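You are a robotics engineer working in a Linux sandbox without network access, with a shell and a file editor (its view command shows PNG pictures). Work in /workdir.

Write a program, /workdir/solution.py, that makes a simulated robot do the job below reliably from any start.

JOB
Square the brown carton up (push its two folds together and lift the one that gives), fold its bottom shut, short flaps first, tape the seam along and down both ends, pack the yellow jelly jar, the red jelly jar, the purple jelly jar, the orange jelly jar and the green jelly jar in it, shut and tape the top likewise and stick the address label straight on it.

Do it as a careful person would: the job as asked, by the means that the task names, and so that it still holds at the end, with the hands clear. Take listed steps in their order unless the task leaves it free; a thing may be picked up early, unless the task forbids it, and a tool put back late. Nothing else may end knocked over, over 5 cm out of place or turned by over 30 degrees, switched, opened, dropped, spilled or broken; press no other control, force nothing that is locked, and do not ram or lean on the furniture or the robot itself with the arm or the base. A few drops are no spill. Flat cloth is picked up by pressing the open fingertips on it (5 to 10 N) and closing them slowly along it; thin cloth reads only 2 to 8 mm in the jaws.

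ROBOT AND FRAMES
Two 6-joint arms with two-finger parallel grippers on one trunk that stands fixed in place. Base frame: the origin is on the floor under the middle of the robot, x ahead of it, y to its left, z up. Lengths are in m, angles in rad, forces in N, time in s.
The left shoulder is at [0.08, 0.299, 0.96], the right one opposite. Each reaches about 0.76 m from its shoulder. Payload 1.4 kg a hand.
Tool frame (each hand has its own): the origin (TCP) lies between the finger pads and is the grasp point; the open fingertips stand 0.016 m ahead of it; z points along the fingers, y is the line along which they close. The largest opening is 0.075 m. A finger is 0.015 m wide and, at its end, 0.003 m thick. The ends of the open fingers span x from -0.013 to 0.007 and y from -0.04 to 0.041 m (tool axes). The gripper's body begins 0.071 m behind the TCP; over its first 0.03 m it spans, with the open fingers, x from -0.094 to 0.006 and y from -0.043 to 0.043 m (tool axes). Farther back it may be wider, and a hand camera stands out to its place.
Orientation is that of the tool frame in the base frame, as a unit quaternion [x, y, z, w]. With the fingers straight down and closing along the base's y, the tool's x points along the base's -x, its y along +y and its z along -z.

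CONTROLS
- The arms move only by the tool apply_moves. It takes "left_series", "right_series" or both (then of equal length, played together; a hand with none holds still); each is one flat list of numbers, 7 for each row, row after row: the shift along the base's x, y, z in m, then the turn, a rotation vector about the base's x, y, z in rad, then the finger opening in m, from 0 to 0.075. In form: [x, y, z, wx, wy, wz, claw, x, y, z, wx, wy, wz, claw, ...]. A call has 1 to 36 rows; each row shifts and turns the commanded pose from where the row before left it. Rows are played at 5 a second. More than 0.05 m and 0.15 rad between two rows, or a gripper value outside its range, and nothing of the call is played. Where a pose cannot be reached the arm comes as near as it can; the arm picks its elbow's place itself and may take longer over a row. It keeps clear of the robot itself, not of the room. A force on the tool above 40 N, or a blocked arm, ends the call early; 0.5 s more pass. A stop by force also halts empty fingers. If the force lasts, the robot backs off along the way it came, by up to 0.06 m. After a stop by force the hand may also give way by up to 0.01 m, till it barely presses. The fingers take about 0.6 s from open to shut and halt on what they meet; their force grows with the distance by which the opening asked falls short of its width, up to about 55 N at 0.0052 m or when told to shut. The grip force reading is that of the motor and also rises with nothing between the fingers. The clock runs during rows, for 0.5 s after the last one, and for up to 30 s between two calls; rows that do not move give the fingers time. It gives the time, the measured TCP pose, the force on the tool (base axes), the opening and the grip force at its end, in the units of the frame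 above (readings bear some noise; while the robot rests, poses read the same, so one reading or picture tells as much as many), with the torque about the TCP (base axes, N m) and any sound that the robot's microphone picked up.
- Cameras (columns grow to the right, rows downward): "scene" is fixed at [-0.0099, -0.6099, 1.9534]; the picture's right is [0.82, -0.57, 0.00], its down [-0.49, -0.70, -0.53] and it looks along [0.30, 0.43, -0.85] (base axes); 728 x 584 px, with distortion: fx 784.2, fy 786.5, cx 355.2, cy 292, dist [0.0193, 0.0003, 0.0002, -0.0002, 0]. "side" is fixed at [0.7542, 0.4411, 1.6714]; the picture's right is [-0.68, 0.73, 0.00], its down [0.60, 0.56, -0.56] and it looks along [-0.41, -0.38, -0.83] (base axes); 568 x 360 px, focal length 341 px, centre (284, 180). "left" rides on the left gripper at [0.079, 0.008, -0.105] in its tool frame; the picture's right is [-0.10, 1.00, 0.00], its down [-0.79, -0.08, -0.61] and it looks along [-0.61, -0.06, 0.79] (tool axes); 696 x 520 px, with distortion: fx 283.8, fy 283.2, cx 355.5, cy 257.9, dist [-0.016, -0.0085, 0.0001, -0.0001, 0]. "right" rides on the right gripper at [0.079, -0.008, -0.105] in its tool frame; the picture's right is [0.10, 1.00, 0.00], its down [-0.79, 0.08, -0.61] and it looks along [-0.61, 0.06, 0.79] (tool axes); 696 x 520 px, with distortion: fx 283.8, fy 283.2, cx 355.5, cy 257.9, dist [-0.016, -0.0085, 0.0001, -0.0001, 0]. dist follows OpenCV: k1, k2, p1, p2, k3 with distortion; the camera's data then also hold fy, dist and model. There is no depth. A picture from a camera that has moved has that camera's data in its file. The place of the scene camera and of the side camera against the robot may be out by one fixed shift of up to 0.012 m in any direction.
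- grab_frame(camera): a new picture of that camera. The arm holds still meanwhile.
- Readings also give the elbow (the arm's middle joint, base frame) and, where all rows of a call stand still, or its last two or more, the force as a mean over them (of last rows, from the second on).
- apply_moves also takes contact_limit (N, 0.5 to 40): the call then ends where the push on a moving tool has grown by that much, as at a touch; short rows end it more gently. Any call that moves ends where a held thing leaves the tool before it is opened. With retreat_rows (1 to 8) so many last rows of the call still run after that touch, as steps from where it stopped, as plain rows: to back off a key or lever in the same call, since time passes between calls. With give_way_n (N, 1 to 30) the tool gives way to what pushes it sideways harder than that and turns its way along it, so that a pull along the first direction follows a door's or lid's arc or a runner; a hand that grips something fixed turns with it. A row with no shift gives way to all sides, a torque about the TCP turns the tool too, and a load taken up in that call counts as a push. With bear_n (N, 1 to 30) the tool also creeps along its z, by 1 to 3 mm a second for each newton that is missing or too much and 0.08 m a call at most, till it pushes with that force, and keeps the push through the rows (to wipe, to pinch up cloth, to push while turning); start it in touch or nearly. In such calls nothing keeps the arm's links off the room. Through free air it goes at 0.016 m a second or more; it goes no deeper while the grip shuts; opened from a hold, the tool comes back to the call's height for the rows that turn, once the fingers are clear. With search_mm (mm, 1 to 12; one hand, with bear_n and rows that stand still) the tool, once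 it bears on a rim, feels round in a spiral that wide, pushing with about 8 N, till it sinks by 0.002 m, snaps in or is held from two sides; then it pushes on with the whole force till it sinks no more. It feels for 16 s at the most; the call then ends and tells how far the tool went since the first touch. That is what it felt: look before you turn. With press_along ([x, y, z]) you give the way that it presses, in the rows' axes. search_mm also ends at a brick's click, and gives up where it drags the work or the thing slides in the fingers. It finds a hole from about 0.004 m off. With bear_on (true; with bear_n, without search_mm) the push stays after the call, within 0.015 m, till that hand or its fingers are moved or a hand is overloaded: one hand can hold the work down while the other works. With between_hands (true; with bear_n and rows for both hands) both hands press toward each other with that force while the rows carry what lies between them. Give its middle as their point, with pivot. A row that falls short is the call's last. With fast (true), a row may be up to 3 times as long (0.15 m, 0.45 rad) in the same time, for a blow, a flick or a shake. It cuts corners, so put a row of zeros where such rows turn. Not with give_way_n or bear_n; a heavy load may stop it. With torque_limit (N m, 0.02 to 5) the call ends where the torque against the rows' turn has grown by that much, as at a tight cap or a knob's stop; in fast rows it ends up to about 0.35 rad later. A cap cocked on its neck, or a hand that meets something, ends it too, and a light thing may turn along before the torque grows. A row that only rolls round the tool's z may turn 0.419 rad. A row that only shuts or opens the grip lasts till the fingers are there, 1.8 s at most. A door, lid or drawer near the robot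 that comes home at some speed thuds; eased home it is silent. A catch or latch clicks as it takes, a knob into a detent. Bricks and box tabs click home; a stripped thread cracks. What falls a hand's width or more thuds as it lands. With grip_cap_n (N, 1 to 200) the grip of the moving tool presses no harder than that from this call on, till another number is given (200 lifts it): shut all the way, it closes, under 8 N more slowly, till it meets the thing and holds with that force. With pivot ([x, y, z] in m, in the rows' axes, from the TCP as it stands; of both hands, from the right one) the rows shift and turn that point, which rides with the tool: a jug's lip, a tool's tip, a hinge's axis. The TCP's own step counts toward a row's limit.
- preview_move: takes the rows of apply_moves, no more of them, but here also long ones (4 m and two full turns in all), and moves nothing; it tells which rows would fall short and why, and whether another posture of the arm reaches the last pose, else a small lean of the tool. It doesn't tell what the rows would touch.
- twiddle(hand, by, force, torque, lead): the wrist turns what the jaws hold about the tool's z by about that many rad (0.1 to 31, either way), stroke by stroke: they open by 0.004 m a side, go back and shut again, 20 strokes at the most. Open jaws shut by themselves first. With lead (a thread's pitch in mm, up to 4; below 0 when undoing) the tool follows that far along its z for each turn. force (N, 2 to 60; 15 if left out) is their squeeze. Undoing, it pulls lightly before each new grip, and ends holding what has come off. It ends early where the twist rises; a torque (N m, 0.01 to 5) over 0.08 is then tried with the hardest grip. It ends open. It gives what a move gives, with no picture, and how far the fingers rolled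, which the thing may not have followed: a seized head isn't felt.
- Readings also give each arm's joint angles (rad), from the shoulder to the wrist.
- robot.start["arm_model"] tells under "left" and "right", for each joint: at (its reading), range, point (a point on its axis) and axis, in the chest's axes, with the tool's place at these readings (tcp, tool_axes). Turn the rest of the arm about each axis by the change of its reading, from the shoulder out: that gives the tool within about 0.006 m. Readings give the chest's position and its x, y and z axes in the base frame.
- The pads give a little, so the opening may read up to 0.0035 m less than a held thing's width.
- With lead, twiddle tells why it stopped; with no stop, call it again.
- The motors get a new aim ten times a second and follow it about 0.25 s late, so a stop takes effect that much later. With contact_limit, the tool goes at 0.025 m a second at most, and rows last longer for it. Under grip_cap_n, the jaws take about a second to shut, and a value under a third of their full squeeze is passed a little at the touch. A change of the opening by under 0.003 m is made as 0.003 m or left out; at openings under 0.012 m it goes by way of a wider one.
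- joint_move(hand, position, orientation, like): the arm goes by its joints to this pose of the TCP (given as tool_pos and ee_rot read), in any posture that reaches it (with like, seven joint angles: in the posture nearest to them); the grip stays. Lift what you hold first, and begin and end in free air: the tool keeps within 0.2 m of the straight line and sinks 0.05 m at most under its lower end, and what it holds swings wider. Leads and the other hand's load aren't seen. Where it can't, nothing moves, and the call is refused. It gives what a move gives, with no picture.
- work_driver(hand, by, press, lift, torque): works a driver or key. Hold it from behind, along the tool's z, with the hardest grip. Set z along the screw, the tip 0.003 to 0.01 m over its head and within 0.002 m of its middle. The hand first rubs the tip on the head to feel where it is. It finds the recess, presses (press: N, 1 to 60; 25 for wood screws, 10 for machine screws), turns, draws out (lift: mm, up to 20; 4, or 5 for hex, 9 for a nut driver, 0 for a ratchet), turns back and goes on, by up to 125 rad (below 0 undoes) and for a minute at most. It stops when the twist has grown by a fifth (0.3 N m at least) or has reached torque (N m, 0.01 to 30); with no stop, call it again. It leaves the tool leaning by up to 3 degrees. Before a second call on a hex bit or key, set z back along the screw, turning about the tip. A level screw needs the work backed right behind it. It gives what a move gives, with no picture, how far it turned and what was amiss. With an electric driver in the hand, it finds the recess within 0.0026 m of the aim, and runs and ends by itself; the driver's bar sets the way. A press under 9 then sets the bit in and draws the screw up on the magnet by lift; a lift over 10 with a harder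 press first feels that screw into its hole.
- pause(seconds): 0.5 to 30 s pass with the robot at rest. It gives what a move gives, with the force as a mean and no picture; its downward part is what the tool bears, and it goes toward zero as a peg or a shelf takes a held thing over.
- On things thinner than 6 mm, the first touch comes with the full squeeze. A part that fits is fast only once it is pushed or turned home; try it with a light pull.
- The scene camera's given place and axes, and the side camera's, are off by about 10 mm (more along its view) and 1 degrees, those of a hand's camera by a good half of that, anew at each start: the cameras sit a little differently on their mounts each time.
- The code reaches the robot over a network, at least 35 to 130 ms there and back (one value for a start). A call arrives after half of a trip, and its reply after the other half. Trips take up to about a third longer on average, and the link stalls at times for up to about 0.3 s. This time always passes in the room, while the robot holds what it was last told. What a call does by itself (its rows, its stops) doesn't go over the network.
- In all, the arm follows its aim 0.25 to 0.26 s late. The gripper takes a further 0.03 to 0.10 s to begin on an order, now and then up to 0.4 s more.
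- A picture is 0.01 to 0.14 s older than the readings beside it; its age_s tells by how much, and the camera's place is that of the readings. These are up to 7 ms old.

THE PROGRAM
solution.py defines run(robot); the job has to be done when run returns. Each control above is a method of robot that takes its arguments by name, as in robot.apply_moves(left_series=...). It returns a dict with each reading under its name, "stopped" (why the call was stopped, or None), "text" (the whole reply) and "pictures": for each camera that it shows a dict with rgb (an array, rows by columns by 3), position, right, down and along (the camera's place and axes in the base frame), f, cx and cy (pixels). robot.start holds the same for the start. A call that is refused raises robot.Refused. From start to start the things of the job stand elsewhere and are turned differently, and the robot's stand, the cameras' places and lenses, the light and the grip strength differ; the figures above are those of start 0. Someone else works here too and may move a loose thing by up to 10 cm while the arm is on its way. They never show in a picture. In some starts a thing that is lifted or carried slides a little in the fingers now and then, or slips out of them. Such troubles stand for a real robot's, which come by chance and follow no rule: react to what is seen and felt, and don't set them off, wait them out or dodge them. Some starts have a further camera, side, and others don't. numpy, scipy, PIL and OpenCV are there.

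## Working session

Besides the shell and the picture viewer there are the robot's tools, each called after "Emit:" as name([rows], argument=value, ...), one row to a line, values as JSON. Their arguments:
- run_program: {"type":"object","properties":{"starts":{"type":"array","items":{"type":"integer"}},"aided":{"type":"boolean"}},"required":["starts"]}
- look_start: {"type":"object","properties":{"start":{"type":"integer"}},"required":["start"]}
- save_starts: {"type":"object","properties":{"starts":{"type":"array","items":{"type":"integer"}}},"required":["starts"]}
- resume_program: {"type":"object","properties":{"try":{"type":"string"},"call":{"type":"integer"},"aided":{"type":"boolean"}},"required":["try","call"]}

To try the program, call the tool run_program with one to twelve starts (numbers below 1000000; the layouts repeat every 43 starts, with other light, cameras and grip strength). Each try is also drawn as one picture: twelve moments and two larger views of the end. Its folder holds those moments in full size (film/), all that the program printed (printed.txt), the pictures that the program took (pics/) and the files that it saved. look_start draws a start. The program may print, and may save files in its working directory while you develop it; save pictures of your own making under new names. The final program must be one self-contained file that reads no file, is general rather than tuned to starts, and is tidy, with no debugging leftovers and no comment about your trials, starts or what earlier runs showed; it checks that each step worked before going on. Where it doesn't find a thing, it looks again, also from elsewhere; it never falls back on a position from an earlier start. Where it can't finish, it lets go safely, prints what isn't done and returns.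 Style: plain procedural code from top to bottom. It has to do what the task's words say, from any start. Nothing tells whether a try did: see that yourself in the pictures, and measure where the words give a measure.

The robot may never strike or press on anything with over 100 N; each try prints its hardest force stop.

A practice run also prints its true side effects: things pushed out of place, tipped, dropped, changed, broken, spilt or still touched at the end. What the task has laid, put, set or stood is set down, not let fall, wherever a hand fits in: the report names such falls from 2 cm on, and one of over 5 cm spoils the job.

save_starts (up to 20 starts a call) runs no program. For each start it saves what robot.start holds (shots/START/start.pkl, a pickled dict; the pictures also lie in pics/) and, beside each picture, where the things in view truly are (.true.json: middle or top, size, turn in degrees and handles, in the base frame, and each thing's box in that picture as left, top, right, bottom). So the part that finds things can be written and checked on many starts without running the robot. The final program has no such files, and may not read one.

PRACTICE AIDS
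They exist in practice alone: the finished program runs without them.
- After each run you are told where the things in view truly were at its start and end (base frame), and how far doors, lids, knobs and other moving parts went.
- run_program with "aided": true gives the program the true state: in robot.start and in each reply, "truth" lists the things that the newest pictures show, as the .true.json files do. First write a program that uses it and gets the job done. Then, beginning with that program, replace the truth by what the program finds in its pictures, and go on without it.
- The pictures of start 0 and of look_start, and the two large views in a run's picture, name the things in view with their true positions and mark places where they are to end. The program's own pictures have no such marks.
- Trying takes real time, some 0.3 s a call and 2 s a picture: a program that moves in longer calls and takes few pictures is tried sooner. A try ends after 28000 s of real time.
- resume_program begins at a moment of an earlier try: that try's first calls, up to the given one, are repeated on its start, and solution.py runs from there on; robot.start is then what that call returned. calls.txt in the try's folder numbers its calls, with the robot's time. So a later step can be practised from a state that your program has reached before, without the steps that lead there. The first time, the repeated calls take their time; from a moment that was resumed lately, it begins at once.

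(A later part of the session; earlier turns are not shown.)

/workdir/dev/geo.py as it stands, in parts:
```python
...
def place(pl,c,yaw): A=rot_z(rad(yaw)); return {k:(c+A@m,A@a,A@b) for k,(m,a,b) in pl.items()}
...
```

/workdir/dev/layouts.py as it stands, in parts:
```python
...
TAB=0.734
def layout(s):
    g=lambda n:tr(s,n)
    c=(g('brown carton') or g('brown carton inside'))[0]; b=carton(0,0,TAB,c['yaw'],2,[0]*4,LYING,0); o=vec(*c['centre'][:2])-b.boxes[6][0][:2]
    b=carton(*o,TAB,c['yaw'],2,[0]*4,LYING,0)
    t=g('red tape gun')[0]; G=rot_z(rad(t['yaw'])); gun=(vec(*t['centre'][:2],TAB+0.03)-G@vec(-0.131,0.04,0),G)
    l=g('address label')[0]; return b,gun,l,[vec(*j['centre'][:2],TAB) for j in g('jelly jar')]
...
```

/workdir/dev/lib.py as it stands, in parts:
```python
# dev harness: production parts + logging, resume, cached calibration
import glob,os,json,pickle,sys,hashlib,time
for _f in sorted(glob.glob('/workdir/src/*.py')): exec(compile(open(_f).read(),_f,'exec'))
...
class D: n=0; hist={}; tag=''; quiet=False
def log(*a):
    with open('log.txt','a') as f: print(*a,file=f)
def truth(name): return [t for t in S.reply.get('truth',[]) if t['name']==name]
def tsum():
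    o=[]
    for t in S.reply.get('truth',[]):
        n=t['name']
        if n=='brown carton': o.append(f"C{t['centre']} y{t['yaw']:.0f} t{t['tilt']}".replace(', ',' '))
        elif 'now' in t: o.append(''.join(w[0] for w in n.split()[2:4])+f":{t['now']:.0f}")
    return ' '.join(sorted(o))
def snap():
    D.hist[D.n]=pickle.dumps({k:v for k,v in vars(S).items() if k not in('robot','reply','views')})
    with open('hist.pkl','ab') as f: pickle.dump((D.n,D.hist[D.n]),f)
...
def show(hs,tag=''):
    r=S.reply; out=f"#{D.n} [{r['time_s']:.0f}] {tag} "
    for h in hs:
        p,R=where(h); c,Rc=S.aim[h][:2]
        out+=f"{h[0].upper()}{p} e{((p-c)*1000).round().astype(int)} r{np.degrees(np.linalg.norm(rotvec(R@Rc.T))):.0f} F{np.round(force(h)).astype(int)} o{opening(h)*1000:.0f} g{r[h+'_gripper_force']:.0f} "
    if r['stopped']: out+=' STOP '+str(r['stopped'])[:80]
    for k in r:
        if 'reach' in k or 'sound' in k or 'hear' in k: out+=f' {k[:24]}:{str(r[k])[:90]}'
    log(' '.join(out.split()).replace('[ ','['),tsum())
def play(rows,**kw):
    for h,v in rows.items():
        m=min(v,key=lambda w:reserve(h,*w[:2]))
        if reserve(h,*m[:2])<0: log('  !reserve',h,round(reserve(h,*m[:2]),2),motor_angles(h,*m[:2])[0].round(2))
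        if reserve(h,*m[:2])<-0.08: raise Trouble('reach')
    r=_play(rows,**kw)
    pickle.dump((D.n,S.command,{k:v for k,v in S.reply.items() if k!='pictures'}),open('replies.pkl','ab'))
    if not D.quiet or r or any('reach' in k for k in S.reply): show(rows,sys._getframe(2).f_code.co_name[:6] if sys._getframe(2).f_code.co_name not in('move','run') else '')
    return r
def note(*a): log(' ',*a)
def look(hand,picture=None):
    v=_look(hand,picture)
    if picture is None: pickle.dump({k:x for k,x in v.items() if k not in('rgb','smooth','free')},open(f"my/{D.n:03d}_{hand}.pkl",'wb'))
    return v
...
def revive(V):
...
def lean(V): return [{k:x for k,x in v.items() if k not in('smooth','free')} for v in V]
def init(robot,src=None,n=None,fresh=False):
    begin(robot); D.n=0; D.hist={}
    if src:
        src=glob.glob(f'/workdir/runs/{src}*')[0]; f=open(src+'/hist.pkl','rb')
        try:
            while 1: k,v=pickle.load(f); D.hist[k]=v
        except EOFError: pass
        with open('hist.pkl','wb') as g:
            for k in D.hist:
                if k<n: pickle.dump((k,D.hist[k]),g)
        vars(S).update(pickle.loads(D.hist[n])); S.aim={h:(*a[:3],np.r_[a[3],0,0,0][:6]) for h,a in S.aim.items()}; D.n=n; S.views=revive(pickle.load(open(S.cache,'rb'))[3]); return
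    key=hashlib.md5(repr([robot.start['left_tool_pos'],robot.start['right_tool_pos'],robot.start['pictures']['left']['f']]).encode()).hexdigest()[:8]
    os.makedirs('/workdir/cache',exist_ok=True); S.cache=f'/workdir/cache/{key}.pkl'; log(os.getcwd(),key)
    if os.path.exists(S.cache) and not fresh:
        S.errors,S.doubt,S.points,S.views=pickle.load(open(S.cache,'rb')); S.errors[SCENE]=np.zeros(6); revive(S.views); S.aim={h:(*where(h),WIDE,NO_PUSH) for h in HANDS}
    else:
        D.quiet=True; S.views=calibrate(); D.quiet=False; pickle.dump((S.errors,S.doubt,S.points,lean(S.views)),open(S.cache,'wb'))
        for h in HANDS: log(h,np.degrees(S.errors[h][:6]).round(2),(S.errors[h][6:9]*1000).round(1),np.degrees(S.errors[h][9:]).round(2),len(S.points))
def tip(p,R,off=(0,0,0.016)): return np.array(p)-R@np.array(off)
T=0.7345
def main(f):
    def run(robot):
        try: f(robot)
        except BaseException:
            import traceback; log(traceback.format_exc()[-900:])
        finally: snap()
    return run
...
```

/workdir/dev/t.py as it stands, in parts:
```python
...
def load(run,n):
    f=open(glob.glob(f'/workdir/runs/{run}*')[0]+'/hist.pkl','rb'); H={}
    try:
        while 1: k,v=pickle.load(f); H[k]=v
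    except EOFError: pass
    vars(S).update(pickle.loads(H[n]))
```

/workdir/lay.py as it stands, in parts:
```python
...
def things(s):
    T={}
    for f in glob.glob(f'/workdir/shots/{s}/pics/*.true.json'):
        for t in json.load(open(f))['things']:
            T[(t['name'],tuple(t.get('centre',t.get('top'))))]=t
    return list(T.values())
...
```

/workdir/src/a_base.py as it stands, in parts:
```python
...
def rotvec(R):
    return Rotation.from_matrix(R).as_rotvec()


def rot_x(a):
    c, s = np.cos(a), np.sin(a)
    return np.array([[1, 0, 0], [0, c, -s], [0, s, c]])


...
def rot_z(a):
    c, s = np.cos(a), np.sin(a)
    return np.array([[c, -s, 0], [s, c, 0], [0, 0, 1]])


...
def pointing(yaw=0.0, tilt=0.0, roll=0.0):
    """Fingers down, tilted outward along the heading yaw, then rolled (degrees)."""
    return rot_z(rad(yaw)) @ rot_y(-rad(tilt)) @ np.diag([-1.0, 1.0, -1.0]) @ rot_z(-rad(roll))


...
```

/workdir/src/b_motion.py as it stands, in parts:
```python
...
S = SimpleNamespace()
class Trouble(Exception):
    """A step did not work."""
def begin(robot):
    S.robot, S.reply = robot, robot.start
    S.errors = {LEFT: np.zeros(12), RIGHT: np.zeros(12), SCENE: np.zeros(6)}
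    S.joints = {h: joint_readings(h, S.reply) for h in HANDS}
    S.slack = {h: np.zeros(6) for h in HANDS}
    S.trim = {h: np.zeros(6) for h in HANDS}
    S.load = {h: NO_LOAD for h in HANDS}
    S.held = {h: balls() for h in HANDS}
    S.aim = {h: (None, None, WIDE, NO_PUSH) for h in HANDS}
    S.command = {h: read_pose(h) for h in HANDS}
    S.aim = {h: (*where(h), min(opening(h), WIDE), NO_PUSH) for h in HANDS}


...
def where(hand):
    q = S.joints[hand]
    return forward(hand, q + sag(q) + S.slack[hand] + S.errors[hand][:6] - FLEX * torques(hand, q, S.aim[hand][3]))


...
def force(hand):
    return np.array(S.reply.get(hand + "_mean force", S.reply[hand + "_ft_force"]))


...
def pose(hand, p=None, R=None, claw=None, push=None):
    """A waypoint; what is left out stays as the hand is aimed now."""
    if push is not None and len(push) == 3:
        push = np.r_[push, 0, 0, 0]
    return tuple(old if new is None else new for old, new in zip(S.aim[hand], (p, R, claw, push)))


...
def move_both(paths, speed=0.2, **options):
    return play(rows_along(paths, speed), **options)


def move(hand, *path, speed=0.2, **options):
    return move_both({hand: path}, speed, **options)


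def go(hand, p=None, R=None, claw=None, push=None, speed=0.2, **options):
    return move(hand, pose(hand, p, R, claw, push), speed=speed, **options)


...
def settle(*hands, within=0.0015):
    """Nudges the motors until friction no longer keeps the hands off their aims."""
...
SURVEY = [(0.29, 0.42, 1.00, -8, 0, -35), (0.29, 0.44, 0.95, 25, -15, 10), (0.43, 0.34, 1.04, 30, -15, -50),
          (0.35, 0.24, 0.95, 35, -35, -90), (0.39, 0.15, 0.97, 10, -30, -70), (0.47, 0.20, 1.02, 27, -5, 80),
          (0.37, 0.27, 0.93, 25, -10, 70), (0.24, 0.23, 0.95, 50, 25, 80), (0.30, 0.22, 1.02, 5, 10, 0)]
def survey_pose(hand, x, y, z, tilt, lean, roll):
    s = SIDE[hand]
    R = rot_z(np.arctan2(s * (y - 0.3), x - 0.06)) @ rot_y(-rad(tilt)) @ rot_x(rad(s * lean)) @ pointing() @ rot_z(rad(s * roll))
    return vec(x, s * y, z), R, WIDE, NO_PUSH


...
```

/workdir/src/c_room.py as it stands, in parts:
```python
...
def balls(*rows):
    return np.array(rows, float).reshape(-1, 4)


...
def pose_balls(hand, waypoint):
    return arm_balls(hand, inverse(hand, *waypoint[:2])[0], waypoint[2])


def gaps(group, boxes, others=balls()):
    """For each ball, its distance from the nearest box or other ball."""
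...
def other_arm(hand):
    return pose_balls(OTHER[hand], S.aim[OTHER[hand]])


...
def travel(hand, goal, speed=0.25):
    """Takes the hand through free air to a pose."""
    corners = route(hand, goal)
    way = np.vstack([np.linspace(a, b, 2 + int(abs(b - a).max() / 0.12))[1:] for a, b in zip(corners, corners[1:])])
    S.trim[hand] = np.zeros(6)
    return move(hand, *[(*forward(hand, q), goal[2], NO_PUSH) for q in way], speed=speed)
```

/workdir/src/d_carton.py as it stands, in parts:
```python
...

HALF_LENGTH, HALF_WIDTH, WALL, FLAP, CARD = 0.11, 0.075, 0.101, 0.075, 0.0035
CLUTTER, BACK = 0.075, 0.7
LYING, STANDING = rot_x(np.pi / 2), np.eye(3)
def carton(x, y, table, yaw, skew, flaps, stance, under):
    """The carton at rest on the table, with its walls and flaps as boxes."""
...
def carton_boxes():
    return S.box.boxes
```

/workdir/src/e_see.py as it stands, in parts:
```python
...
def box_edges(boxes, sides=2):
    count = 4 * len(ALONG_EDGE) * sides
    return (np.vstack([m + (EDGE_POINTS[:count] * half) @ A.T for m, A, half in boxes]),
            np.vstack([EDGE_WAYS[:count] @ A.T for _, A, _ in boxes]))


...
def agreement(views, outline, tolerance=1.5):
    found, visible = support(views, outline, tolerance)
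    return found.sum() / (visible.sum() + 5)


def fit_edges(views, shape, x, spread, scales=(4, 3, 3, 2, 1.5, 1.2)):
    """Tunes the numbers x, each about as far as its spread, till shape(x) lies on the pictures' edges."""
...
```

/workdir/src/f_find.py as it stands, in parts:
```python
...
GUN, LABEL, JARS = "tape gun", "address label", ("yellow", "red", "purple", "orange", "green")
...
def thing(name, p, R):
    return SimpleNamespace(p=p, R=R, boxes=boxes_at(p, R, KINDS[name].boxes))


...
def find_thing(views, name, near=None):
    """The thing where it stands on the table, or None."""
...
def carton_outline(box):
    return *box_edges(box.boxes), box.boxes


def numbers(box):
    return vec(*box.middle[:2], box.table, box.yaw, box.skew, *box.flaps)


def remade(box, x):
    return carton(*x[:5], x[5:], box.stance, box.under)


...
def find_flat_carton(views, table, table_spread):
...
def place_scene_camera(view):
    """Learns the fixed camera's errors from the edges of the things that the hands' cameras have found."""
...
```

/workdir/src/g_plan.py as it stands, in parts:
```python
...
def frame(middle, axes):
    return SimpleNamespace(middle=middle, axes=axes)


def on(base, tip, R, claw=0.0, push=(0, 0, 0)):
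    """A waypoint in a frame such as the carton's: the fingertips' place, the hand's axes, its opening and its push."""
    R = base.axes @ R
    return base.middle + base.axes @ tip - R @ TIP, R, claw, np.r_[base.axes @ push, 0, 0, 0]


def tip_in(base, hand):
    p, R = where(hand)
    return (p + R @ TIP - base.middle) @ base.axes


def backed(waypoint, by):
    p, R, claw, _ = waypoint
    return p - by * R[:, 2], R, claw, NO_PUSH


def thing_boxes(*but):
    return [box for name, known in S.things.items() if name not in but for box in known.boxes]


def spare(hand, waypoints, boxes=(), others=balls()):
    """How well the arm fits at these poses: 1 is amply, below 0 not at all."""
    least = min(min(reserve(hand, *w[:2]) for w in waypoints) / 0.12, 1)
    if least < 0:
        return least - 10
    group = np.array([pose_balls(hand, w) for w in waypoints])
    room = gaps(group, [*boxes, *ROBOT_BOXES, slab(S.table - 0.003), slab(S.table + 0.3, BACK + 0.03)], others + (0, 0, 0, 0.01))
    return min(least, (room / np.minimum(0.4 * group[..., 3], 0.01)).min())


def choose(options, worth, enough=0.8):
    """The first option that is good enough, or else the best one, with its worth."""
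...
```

```bash
cd /workdir && sed -i 's/HALF_LENGTH, HALF_WIDTH, WALL, FLAP, CARD = 0.11, 0.075, 0.101, 0.075, 0.0035/HALF_LENGTH, HALF_WIDTH, WALL, FLAP, CARD = 0.11, 0.075, 0.101, 0.076, 0.0035/' src/d_carton.py && sed -i 's/slab(S.table - 0.003), slab(S.table + 0.3, BACK + 0.03)\], others + (0, 0, 0, 0.01))/slab(S.table - 0.005), slab(S.table + 0.3, BACK + 0.03)], others)/' src/g_plan.py && cat >> src/f_find.py <<'E'


def shrunk(view, by):
    smooth, free = (cv2.resize(a.astype(np.float32), None, fx=1 / by, fy=1 / by, interpolation=cv2.INTER_AREA) for a in (view["smooth"], view["free"]))
    return dict(view, smooth=smooth, free=free > 0.99, f=view["f"] / by, fy=view.get("fy", view["f"]) / by,
                cx=(view["cx"] + 0.5) / by - 0.5, cy=(view["cy"] + 0.5) / by - 0.5)


def follow_carton(views, box, place, yaw, skew, flaps):
    """The carton that the pictures show near the expected one, given how far each of its measures may be off."""
    spread = vec(place, place, 0.0015, yaw, skew, *np.broadcast_to(flaps, 4)) + 1e-4
    rough = [shrunk(v, 3) if v["hand"] in HANDS else v for v in views]

    def worth(x, pictures, tolerance):
        return agreement(pictures, carton_outline(remade(box, x)), tolerance) - 0.002 * (((x - numbers(box)) / spread) ** 2).sum()

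    def fit(x, pictures, scales):
        return fit_edges(pictures, lambda v: carton_outline(remade(box, v)), x, np.minimum(spread, [0.01, 0.01, 1, 3, 4, 5, 5, 5, 5]), scales)[0]

    def with_best_flaps(x, pictures):
        for k in 5 + np.flatnonzero(spread[5:] > 2):
            trials = [np.r_[x[:k], a, x[k + 1:]] for a in numbers(box)[k] + np.arange(-2.5 * spread[k], 2.5 * spread[k], 3) if a < 96]
            x = max([x] + trials, key=lambda t: worth(t, pictures, 1.5))
        return x

    starts = numbers(box) + spread * np.random.default_rng(0).normal(size=(int(20 + 6000 * place), 9)) * vec(1, 1, 0, 1, 1, 0, 0, 0, 0)
    starts = sorted([numbers(box), *starts], key=lambda x: -worth(x, rough, 4))[:8]
    starts = sorted((fit(x, rough, (4, 3, 2, 1.5)) for x in starts), key=lambda x: -worth(x, rough, 1.5))[:3]
    fits = [fit(fit(with_best_flaps(x, rough), rough, (2, 1.5)), views, (3, 2, 1.5, 1.2)) for x in starts]
    x = max(fits, key=lambda t: worth(t, views, 1.5))
    return remade(box, x), agreement(views, carton_outline(remade(box, x)))
E
cat > src/h_look.py <<'E'


# ---------------------------------------------------------------- looking

CAMERAS = (LEFT, RIGHT, SCENE)


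def rest_pose(hand):
    """Out of the way, with the camera on the working place."""
    return vec(0.28, 0.28 * SIDE[hand], S.table + 0.27), pointing(-45 * SIDE[hand], 10), WIDE, NO_PUSH


def rest(*hands):
    for hand in hands:
        travel(hand, rest_pose(hand))


def look_around():
    """Pictures from many sides, taken with the hands that hold nothing."""
    views = []
    for hand in (h for h in HANDS if S.aim[h][2] > 0 or not S.load[h][0]):
        for entry in SURVEY[1:7]:
            if spare(hand, [survey_pose(hand, *entry)], carton_boxes(), other_arm(hand)) >= 1:
                travel(hand, survey_pose(hand, *entry))
                views.append(look(hand))
        rest(hand)
    return views + [look(SCENE)]


def survey():
    views = calibrate()
    heights = S.points[(S.points[:, 0] > 0.3) & (S.points[:, 0] < BACK), 2]
    S.table = np.median(heights[(abs(heights[:, None] - heights) < 0.008).sum(1).argmax() == 0] if False else heights)
    for _ in range(2):
        S.box = S.box or find_flat_carton(views, S.table, 0.01)
        S.table = S.box.table if S.box else S.table
        for name in (GUN, LABEL, *JARS):
            found = S.things.get(name) or find_thing(views, name)
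            if found:
                S.things[name] = found
        missing = [name for name in (GUN, LABEL, *JARS) if name not in S.things] + ["carton"] * (not S.box)
        if not missing:
            break
        views += [v for v in look_around() if v["hand"] in HANDS]
    else:
        raise Trouble("not found: " + ", ".join(missing))
    rest(*HANDS)
    place_scene_camera(look(SCENE))


def see_carton(place=0.008, yaw=3, skew=0, flaps=0, cameras=CAMERAS):
    """Brings what is known of the carton up to date."""
    box, score = follow_carton([look(c) for c in cameras], S.box, place, yaw, skew, flaps)
    if score < 0.45:
        box, score = follow_carton([look(c) for c in CAMERAS], S.box, 0.05, 15, 2 * skew, 2 * np.asarray(flaps))
    if score < 0.45:
        raise Trouble("the carton is not to be seen")
    S.box = box


def expect(**changes):
    """Notes what a step should have done to the carton."""
    box = S.box
    S.box = carton(**{**dict(x=box.middle[0], y=box.middle[1], table=box.table, yaw=box.yaw, skew=box.skew, flaps=box.flaps,
                             stance=box.stance, under=box.under), **changes})
E
python3 - <<'E'
s=open('/workdir/src/h_look.py').read()
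s=s.replace("""    S.table = np.median(heights[(abs(heights[:, None] - heights) < 0.008).sum(1).argmax() == 0] if False else heights)
""","""    S.table = heights[(abs(heights[:, None] - heights) < 0.006).sum(1).argmax()]
""")
open('/workdir/src/h_look.py','w').write(s)
s=open('/workdir/src/b_motion.py').read()
s=s.replace("    S.robot, S.reply = robot, robot.start\n","    S.robot, S.reply, S.box, S.things = robot, robot.start, None, {}\n")
open('/workdir/src/b_motion.py','w').write(s)
s=open('/workdir/src/d_carton.py').read()
s=s.replace("    return S.box.boxes","    return S.box.boxes if S.box else []")
open('/workdir/src/d_carton.py','w').write(s)
E
cat > src/i_open.py <<'E'


# ---------------------------------------------------------------- squaring the carton up
# The lying carton's level frame: origin on the table at the near end of the right wall's lower crease, x into the carton, y to the left.

LIP, PIN, PUSHER, FOLD_ARC, OVERBEND, SPRUNG_BACK = -FLAP, 0.09, -0.0635, 0.145, 110, 43


def ground(box):
    axes = rot_z(rad(box.yaw + 90))
    return frame(vec(*box.boxes[6][0][:2], box.table) - axes @ vec(WALL / 2, HALF_LENGTH, 0), axes)


def lying(floor, skew):
    middle = floor.middle + floor.axes[:, 1] * (HALF_LENGTH - HALF_WIDTH * np.cos(rad(skew)))
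    return carton(*middle[:2], floor.middle[2], np.degrees(rotvec(floor.axes)[2]) - 90, skew, [0] * 4, LYING, 0)


def pin_pose(floor, tilt, inside, z, push=(0, 0, 0)):
    return on(floor, (LIP + inside, PIN, z), pointing(0, tilt, -90), 0.0, push)


def fold_pose(floor, R, angle, push=(0, 0, 0), off=0.0):
    a = rad(angle)
    return on(floor, (PUSHER, -0.011 - off - FOLD_ARC * np.cos(a), max(0.005, FOLD_ARC * np.sin(a) - 0.004)), R, 0.0, push)


def opening_hands(floor):
    """The left hand's tilt and the right hand's axes for opening the carton there, and how well all of it fits."""
    boxes = thing_boxes()
    edges = np.vstack([box_edges(lying(floor, skew).boxes)[0] for skew in (2, 90, OVERBEND)])
    free = gaps(np.c_[edges, np.zeros(len(edges))], boxes).min() / 0.01
    if free < 0.3:
        return None, None, free - 20
    tilt, left = choose((36, 44), lambda t: spare(LEFT, [pin_pose(floor, t, 0, 0.004)], boxes))
    pinning = pose_balls(LEFT, pin_pose(floor, tilt, 0, 0.004))
    R, right = choose([pointing(h, t, -90) for h, t in ((95, 40), (105, 36), (115, 36), (80, 36), (100, 28))], lambda R: min(
        spare(RIGHT, [fold_pose(floor, R, 0, off=0.02), fold_pose(floor, R, 0), fold_pose(floor, R, 60)], boxes, pinning),
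        spare(RIGHT, [fold_pose(floor, R, OVERBEND)], boxes, pinning - (0, 0, 0, 0.012))))
    return tilt, R, min(free, left, right, flap_grip(lying(floor, SPRUNG_BACK))[1])


def sliding_hands(floor, z, press):
    return {h: on(floor, (-0.02, y, z), pointing(-25 * SIDE[h], 18, -60 * SIDE[h]), 0.0, (0, 0, -press)) for h, y in ((LEFT, 0.16), (RIGHT, -0.08))}


def slide_carton():
    """Slides the flat carton under two fingertips to the nearest place where there is room to open it."""
    start, edge = ground(S.box), min(0.335, box_edges(S.box.boxes, 3)[0][:, 0].min())
    middle, boxes = S.box.middle * (1, 1, 0), thing_boxes()

    def moved(x, y, yaw, share=1.0):
        Q = rot_z(rad(share * yaw))
        return frame(middle + share * vec(x, y, 0) + Q @ (start.middle - middle), Q @ start.axes)

    def worth(by):
        if min((moved(*by).middle + moved(*by).axes @ (LIP, y, 0))[0] for y in (PIN, -0.15)) < edge:
            return -30
        edges = np.vstack([box_edges(lying(moved(*by, share), 2).boxes)[0] for share in (0.3, 0.6)])
        if any(by) and gaps(np.c_[edges, np.zeros(len(edges))], boxes).min() < 0.003:
            return -30
        return opening_hands(moved(*by))[2] + 0.3 * (not any(by))

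    options = [(x, y, yaw) for x in np.arange(-6, 4) * 0.02 for y in np.arange(-4, 10) * 0.02 for yaw in range(-40, 41, 10)]
    by, value = choose(sorted(options, key=lambda o: np.hypot(o[0], o[1]) + abs(o[2]) * 0.002), worth)
    note("slide", by, round(value, 2))
    if not any(by):
        return False
    for hand, goal in sliding_hands(start, 0.04, 0).items():
        travel(hand, goal)
    steps = [sliding_hands(start, 0.011, 0), *[sliding_hands(moved(*by, share), 0.011, 5) for share in (0, 0.3, 0.6, 1, 1)],
             sliding_hands(moved(*by), 0.011, 0), sliding_hands(moved(*by), 0.06, 0)]
    move_both({h: [step[h] for step in steps] for h in HANDS}, speed=0.06)
    S.box = lying(moved(*by), 2)
    see_carton(0.012, 4)
    return True


def pin_lip(floor, tilt):
    """Presses the left fingertips on the strip of the lower layer that stands out from under the upper one."""
    move(LEFT, pin_pose(floor, tilt, 0.02, 0.02), pin_pose(floor, tilt, 0.02, 0.008, (0, 0, -6)), speed=0.04)
    note("top", tip_in(floor, LEFT) * 1000)
    move(LEFT, pin_pose(floor, tilt, 0.02, 0.02), pin_pose(floor, tilt, 0.001, 0.02), pin_pose(floor, tilt, 0.001, 0.009), speed=0.05)
    settle(LEFT, within=0.001)
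    move(LEFT, pin_pose(floor, tilt, 0.002, 0.004, (0, 0, -6)), speed=0.03)
    note("lip", tip_in(floor, LEFT) * 1000)
    go(LEFT, push=floor.axes @ (3, 0, -20))
    note("lip", tip_in(floor, LEFT) * 1000)


def open_carton():
    """Holds the lower layer down and pushes the right fold up and over, so that the creases keep the carton open."""
    floor = ground(S.box)
    tilt, R, _ = opening_hands(floor)
    travel(LEFT, pin_pose(floor, tilt, -0.01, 0.045))
    travel(RIGHT, backed(fold_pose(floor, R, 0, off=0.015), 0.05))
    see_carton(0.004, 1)
    floor = ground(S.box)
    pin_lip(floor, tilt)
    move(RIGHT, fold_pose(floor, R, 0, off=0.015), speed=0.08)
    settle(RIGHT)
    move(RIGHT, fold_pose(floor, R, 0), speed=0.03)
    move_both({RIGHT: [fold_pose(floor, R, 0, (0, 8, -2))], LEFT: [pose(LEFT, push=floor.axes @ (3, -4, -20))]})
    move(RIGHT, *[fold_pose(floor, R, a, (0, 8, 0)) for a in (6, 12, 20, 30, 40)], speed=0.04)
    note("fold", tip_in(floor, RIGHT) * 1000, force(RIGHT))
    move(RIGHT, *[fold_pose(floor, R, a, (0, f, 0)) for a, f in ((50, 7), (65, 5), (80, 5), (95, 5), (OVERBEND, 5))], speed=0.08)
    move(RIGHT, *[fold_pose(floor, R, a, (0, f, 0)) for a, f in ((100, 2), (85, 0), (70, 0), (50, 0))], fold_pose(floor, R, 45, off=0.05), speed=0.1)
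    move(LEFT, pose(LEFT, push=NO_PUSH), pin_pose(floor, tilt, -0.02, 0.02), pin_pose(floor, tilt, -0.04, 0.05), speed=0.06)
    S.box = lying(floor, SPRUNG_BACK)
    see_carton(0.006, 2, 5, 3)


def flap_grip(box):
    """The right hand's grip on the lying carton's upper flap as (place along it, tilt, droop), and how well it fits."""
    return choose([(u, tilt, droop) for droop in (15, 22, 30) for tilt in (40, 30, 50) for u in (0.025,)], lambda grip: spare(
        RIGHT, [flap_pose(box, *grip), backed(flap_pose(box, *grip), 0.05)], thing_boxes()))


def flap_pose(box, u, tilt, droop, claw=0.05):
    a = rad(box.skew)
    return (box.middle + box.axes @ vec(HALF_WIDTH * np.cos(a) + u, HALF_WIDTH * np.sin(a) + CARD / 2, FLAP - 0.017),
            box.axes @ rot_x(-rad(droop)) @ pointing(180, tilt), claw, NO_PUSH)
E
python3 - <<'E'
s=open('/workdir/dev/lib.py').read()
a=s.index("def tsum"); b=s.index("def snap")
s=s[:a]+'''def t2m(p): return S.t2m[0]@vec(*p)+S.t2m[1]
def tsum():
    o={''.join(w[0] for w in t['name'].split()[2:4]):t['now'] for t in S.reply.get('truth',[]) if 'now' in t}
    return ' '.join(f'{k}{v:.0f}' for k,v in sorted(o.items()) if k not in('bw','lw') and (abs(v)>2 or k=='rw'))
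def terr(b):
    t=truth('brown carton')
    if not t or not hasattr(S,'t2m') or 'centre' not in t[0]: return ''
    c=t2m(t[0]['centre']); e=min((b.boxes[k][0]-c for k in(6,9)),key=np.linalg.norm)
    return f"err{(e@b.axes*1000).round().astype(int)} y{(b.yaw-t[0]['yaw']-np.degrees(rotvec(S.t2m[0])[2])+90)%180-90:.1f} t{t[0]['tilt']}".replace('[ ','[')
'''+s[b:]
s=s.replace("log(' '.join(out.split()).replace('[ ','['),tsum())","log(' '.join(out.split()).replace('[ ','['))")
s=s.replace("def note(*a): log(' ',*a)","def note(*a): log(f'{D.n}:',' '.join(' '.join(str(x.round(1) if isinstance(x,np.ndarray) and abs(x).max()>1 else x) for x in a).split()).replace('np.float64',''))")
s=s.replace("    if picture is None: pickle.dump(","    v['file']=os.path.abspath(f'my/{D.n:03d}_{hand}')\n    if picture is None: pickle.dump(")
a=s.index("def init("); b=s.index("def tip(")
s=s[:a]+'''_follow=follow_carton
def follow_carton(views,box,*spread):
    t0=time.time(); b,sc=_follow(views,box,*spread)
    pickle.dump(([v['file'] for v in views],box,spread,b,S.reply.get('truth',[]),getattr(S,'t2m',None)),open(f'my/{D.n:03d}_track.pkl','wb'))
    note(f'see {sc:.2f} ({b.middle[0]:.3f},{b.middle[1]:.3f}) t{(b.table-S.table)*1000:.0f} y{b.yaw:.0f} s{b.skew:.0f}',b.flaps.round().astype(int),'|',terr(b),tsum())
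    return b,sc
_calibrate=calibrate
def calibrate():
    f=S.cache
    if os.path.exists(f):
        e,S.doubt,S.points,V=pickle.load(open(f,'rb')); S.errors.update(e); S.aim={h:(*where(h),WIDE,NO_PUSH) for h in HANDS}; return revive(V)
    V=_calibrate(); pickle.dump((S.errors,S.doubt,S.points,lean(V)),open(f,'wb')); return V
def init(robot,src=None,n=None):
    begin(robot); D.n=0; D.hist={}; D.quiet=True
    if src:
        src=glob.glob(f'/workdir/runs/{src}*')[0]; f=open(src+'/hist.pkl','rb')
        try:
            while 1: k,v=pickle.load(f); D.hist[k]=v
        except EOFError: pass
        with open('hist.pkl','wb') as g:
            for k in D.hist:
                if k<n: pickle.dump((k,D.hist[k]),g)
        vars(S).update(pickle.loads(D.hist[n])); D.n=n; return
    key=hashlib.md5(repr([robot.start['left_tool_pos'],robot.start['right_tool_pos'],robot.start['pictures']['left']['f']]).encode()).hexdigest()[:8]
    os.makedirs('/workdir/cache',exist_ok=True); S.cache=f'/workdir/cache/{key}.pkl'; log(os.getcwd(),key); f=S.cache+'2'
    if os.path.exists(f):
        vars(S).update(pickle.load(open(f,'rb'))); S.aim={h:(*where(h),WIDE,NO_PUSH) for h in HANDS}; rest(*HANDS)
    else:
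        T0=robot.start.get('truth',[]); n0=note; globals()['note']=lambda *a:None; survey(); globals()['note']=n0
        P=np.array([t['centre'] for t in T0 if t['name'] in('jelly jar','address label') and 'centre' in t])
        if len(P)>2:
            M=np.array([t.p+EZ*0.032*(n!=LABEL) for n,t in S.things.items() if n!=GUN]); Q=M[cdist(P,M).argmin(1)]
            a,b=P-P.mean(0),Q-Q.mean(0); A=rot_z(np.arctan2(np.cross(a,b)[:,2].sum(),(a*b)[:,:2].sum())); S.t2m=(A,Q.mean(0)-A@P.mean(0))
        pickle.dump({k:getattr(S,k) for k in('errors','box','things','table','t2m') if hasattr(S,k)},open(f,'wb'))
'''+s[b:]
s=s.replace("    if not D.quiet or r or any('reach' in k for k in S.reply): show(rows,sys._getframe(2).f_code.co_name[:6] if sys._getframe(2).f_code.co_name not in('move','run') else '')","    if not D.quiet or r or any('reach' in k for k in S.reply): show(rows,[f.function for f in inspect.stack(0)[1:] if f.function not in('move','move_both','go','shift')][0][:10])")
s=s.replace("import glob,os,","import inspect,glob,os,")
s=s.replace("import traceback; log(traceback.format_exc()[-900:])","import traceback; e=sys.exc_info(); log('FAIL',repr(e[1])[:300],' < '.join(f'{f.name}:{f.lineno}' for f in traceback.extract_tb(e[2])[::-1]))")
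s=s.replace("        finally: snap()","        finally: snap(); log('end',D.n,round(S.reply['time_s']))")
open('/workdir/dev/lib.py','w').write(s)
E
head -4 solution.py
cat > /tmp/c.py <<'E'
import sys; sys.path.insert(0,'/workdir/dev')
from layouts import *
import lib
S.table=TAB; S.errors={h:np.zeros(12) for h in HANDS}; S.held={h:balls() for h in HANDS}
class Stop(Exception): pass
def n(*a): print(s,a[1:],end=' '); raise Stop
lib.note=n
for s in range(43):
    try: b,gun,l,J=layout(s)
    except Exception: continue
    S.box=b; S.things={GUN:thing(GUN,*gun),LABEL:thing(LABEL,vec(*l['centre'][:2],TAB+0.075),rot_z(rad((l['yaw']+180)%180-90)))}
    t=time.time()
    try: slide_carton()
    except Stop: print(round(time.time()-t),end=' | ')
E
python3 /tmp/c.py | sed 's/np.float64//g'
```

```text
import sys; sys.path.insert(0,'/workdir/dev')
from lib import *
@main
def run(robot):
0 (((0.02), (0.0), 0), (0.9)) 0 | 1 (((-0.04), (0.06), -20), (0.81)) 4 | 3 (((0.0), (0.0), 0), (1.14)) 0 | 4 (((0.0), (0.04), -20), 1.0) 3 | 5 (((-0.02), (0.06), 10), (0.93)) 0 | 7 (((-0.02), (0.08), 0), (0.91)) 2 | 8 (((0.0), (0.0), 0), (1.14)) 0 | 9 (((0.0), (0.0), -10), (0.82)) 0 | 10 (((0.02), (0.04), 0), 1.0) 0 | 11 (((-0.02), (0.1), 0), (0.9)) 2 | 12 (((0.02), (0.04), -10), 1.0) 1 | 13 (((0.02), (0.0), 0), (0.89)) 0 | 14 (((-0.02), (0.0), 0), 1.0) 0 | 15 (((0.0), (0.06), -10), (0.83)) 2 | 16 (((-0.04), (0.02), -20), (0.87)) 2 | 17 (((0.0), (0.0), 0), (1.16)) 0 | 18 (((0.02), (0.0), 0), 1.0) 0 | 19 (((0.06), (0.02), -10), (0.99)) 1 | 20 (((0.0), (0.0), 0), (1.14)) 0 | 21 (((0.0), (0.0), 0), (0.96)) 0 | 22 (((0.0), (0.04), -10), 1.0) 1 | 23 (((0.0), (0.0), 0), 1.3) 0 | 25 (((0.0), (0.0), 10), (0.83)) 0 | 26 (((0.02), (0.02), 0), 1.0) 0 | 27 (((-0.04), (0.06), 0), 1.0) 2 | 28 (((0.02), (0.0),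 0), (0.89)) 0 | 29 (((0.04), (0.02), 0), 1.0) 1 | 30 (((0.02), (0.0), 0), 1.0) 0 | 31 (((-0.02), (0.02), -30), (0.99)) 4 | 32 (((0.0), (0.02), 0), 1.0) 0 | 33 (((0.0), (0.0), 0), (1.14)) 0 | 34 (((0.02), (0.18), 20), (-1.19)) 6 | 35 (((0.06), (0.04), 0), (0.99)) 2 | 36 (((0.02), (0.06), 0), 1.0) 2 | 37 (((0.02), (0.0), 0), (0.89)) 0 | 39 (((-0.04), (0.02), 0), (0.81)) 1 | 41 (((0.0), (0.0), 0), 1.3) 0 | 
```

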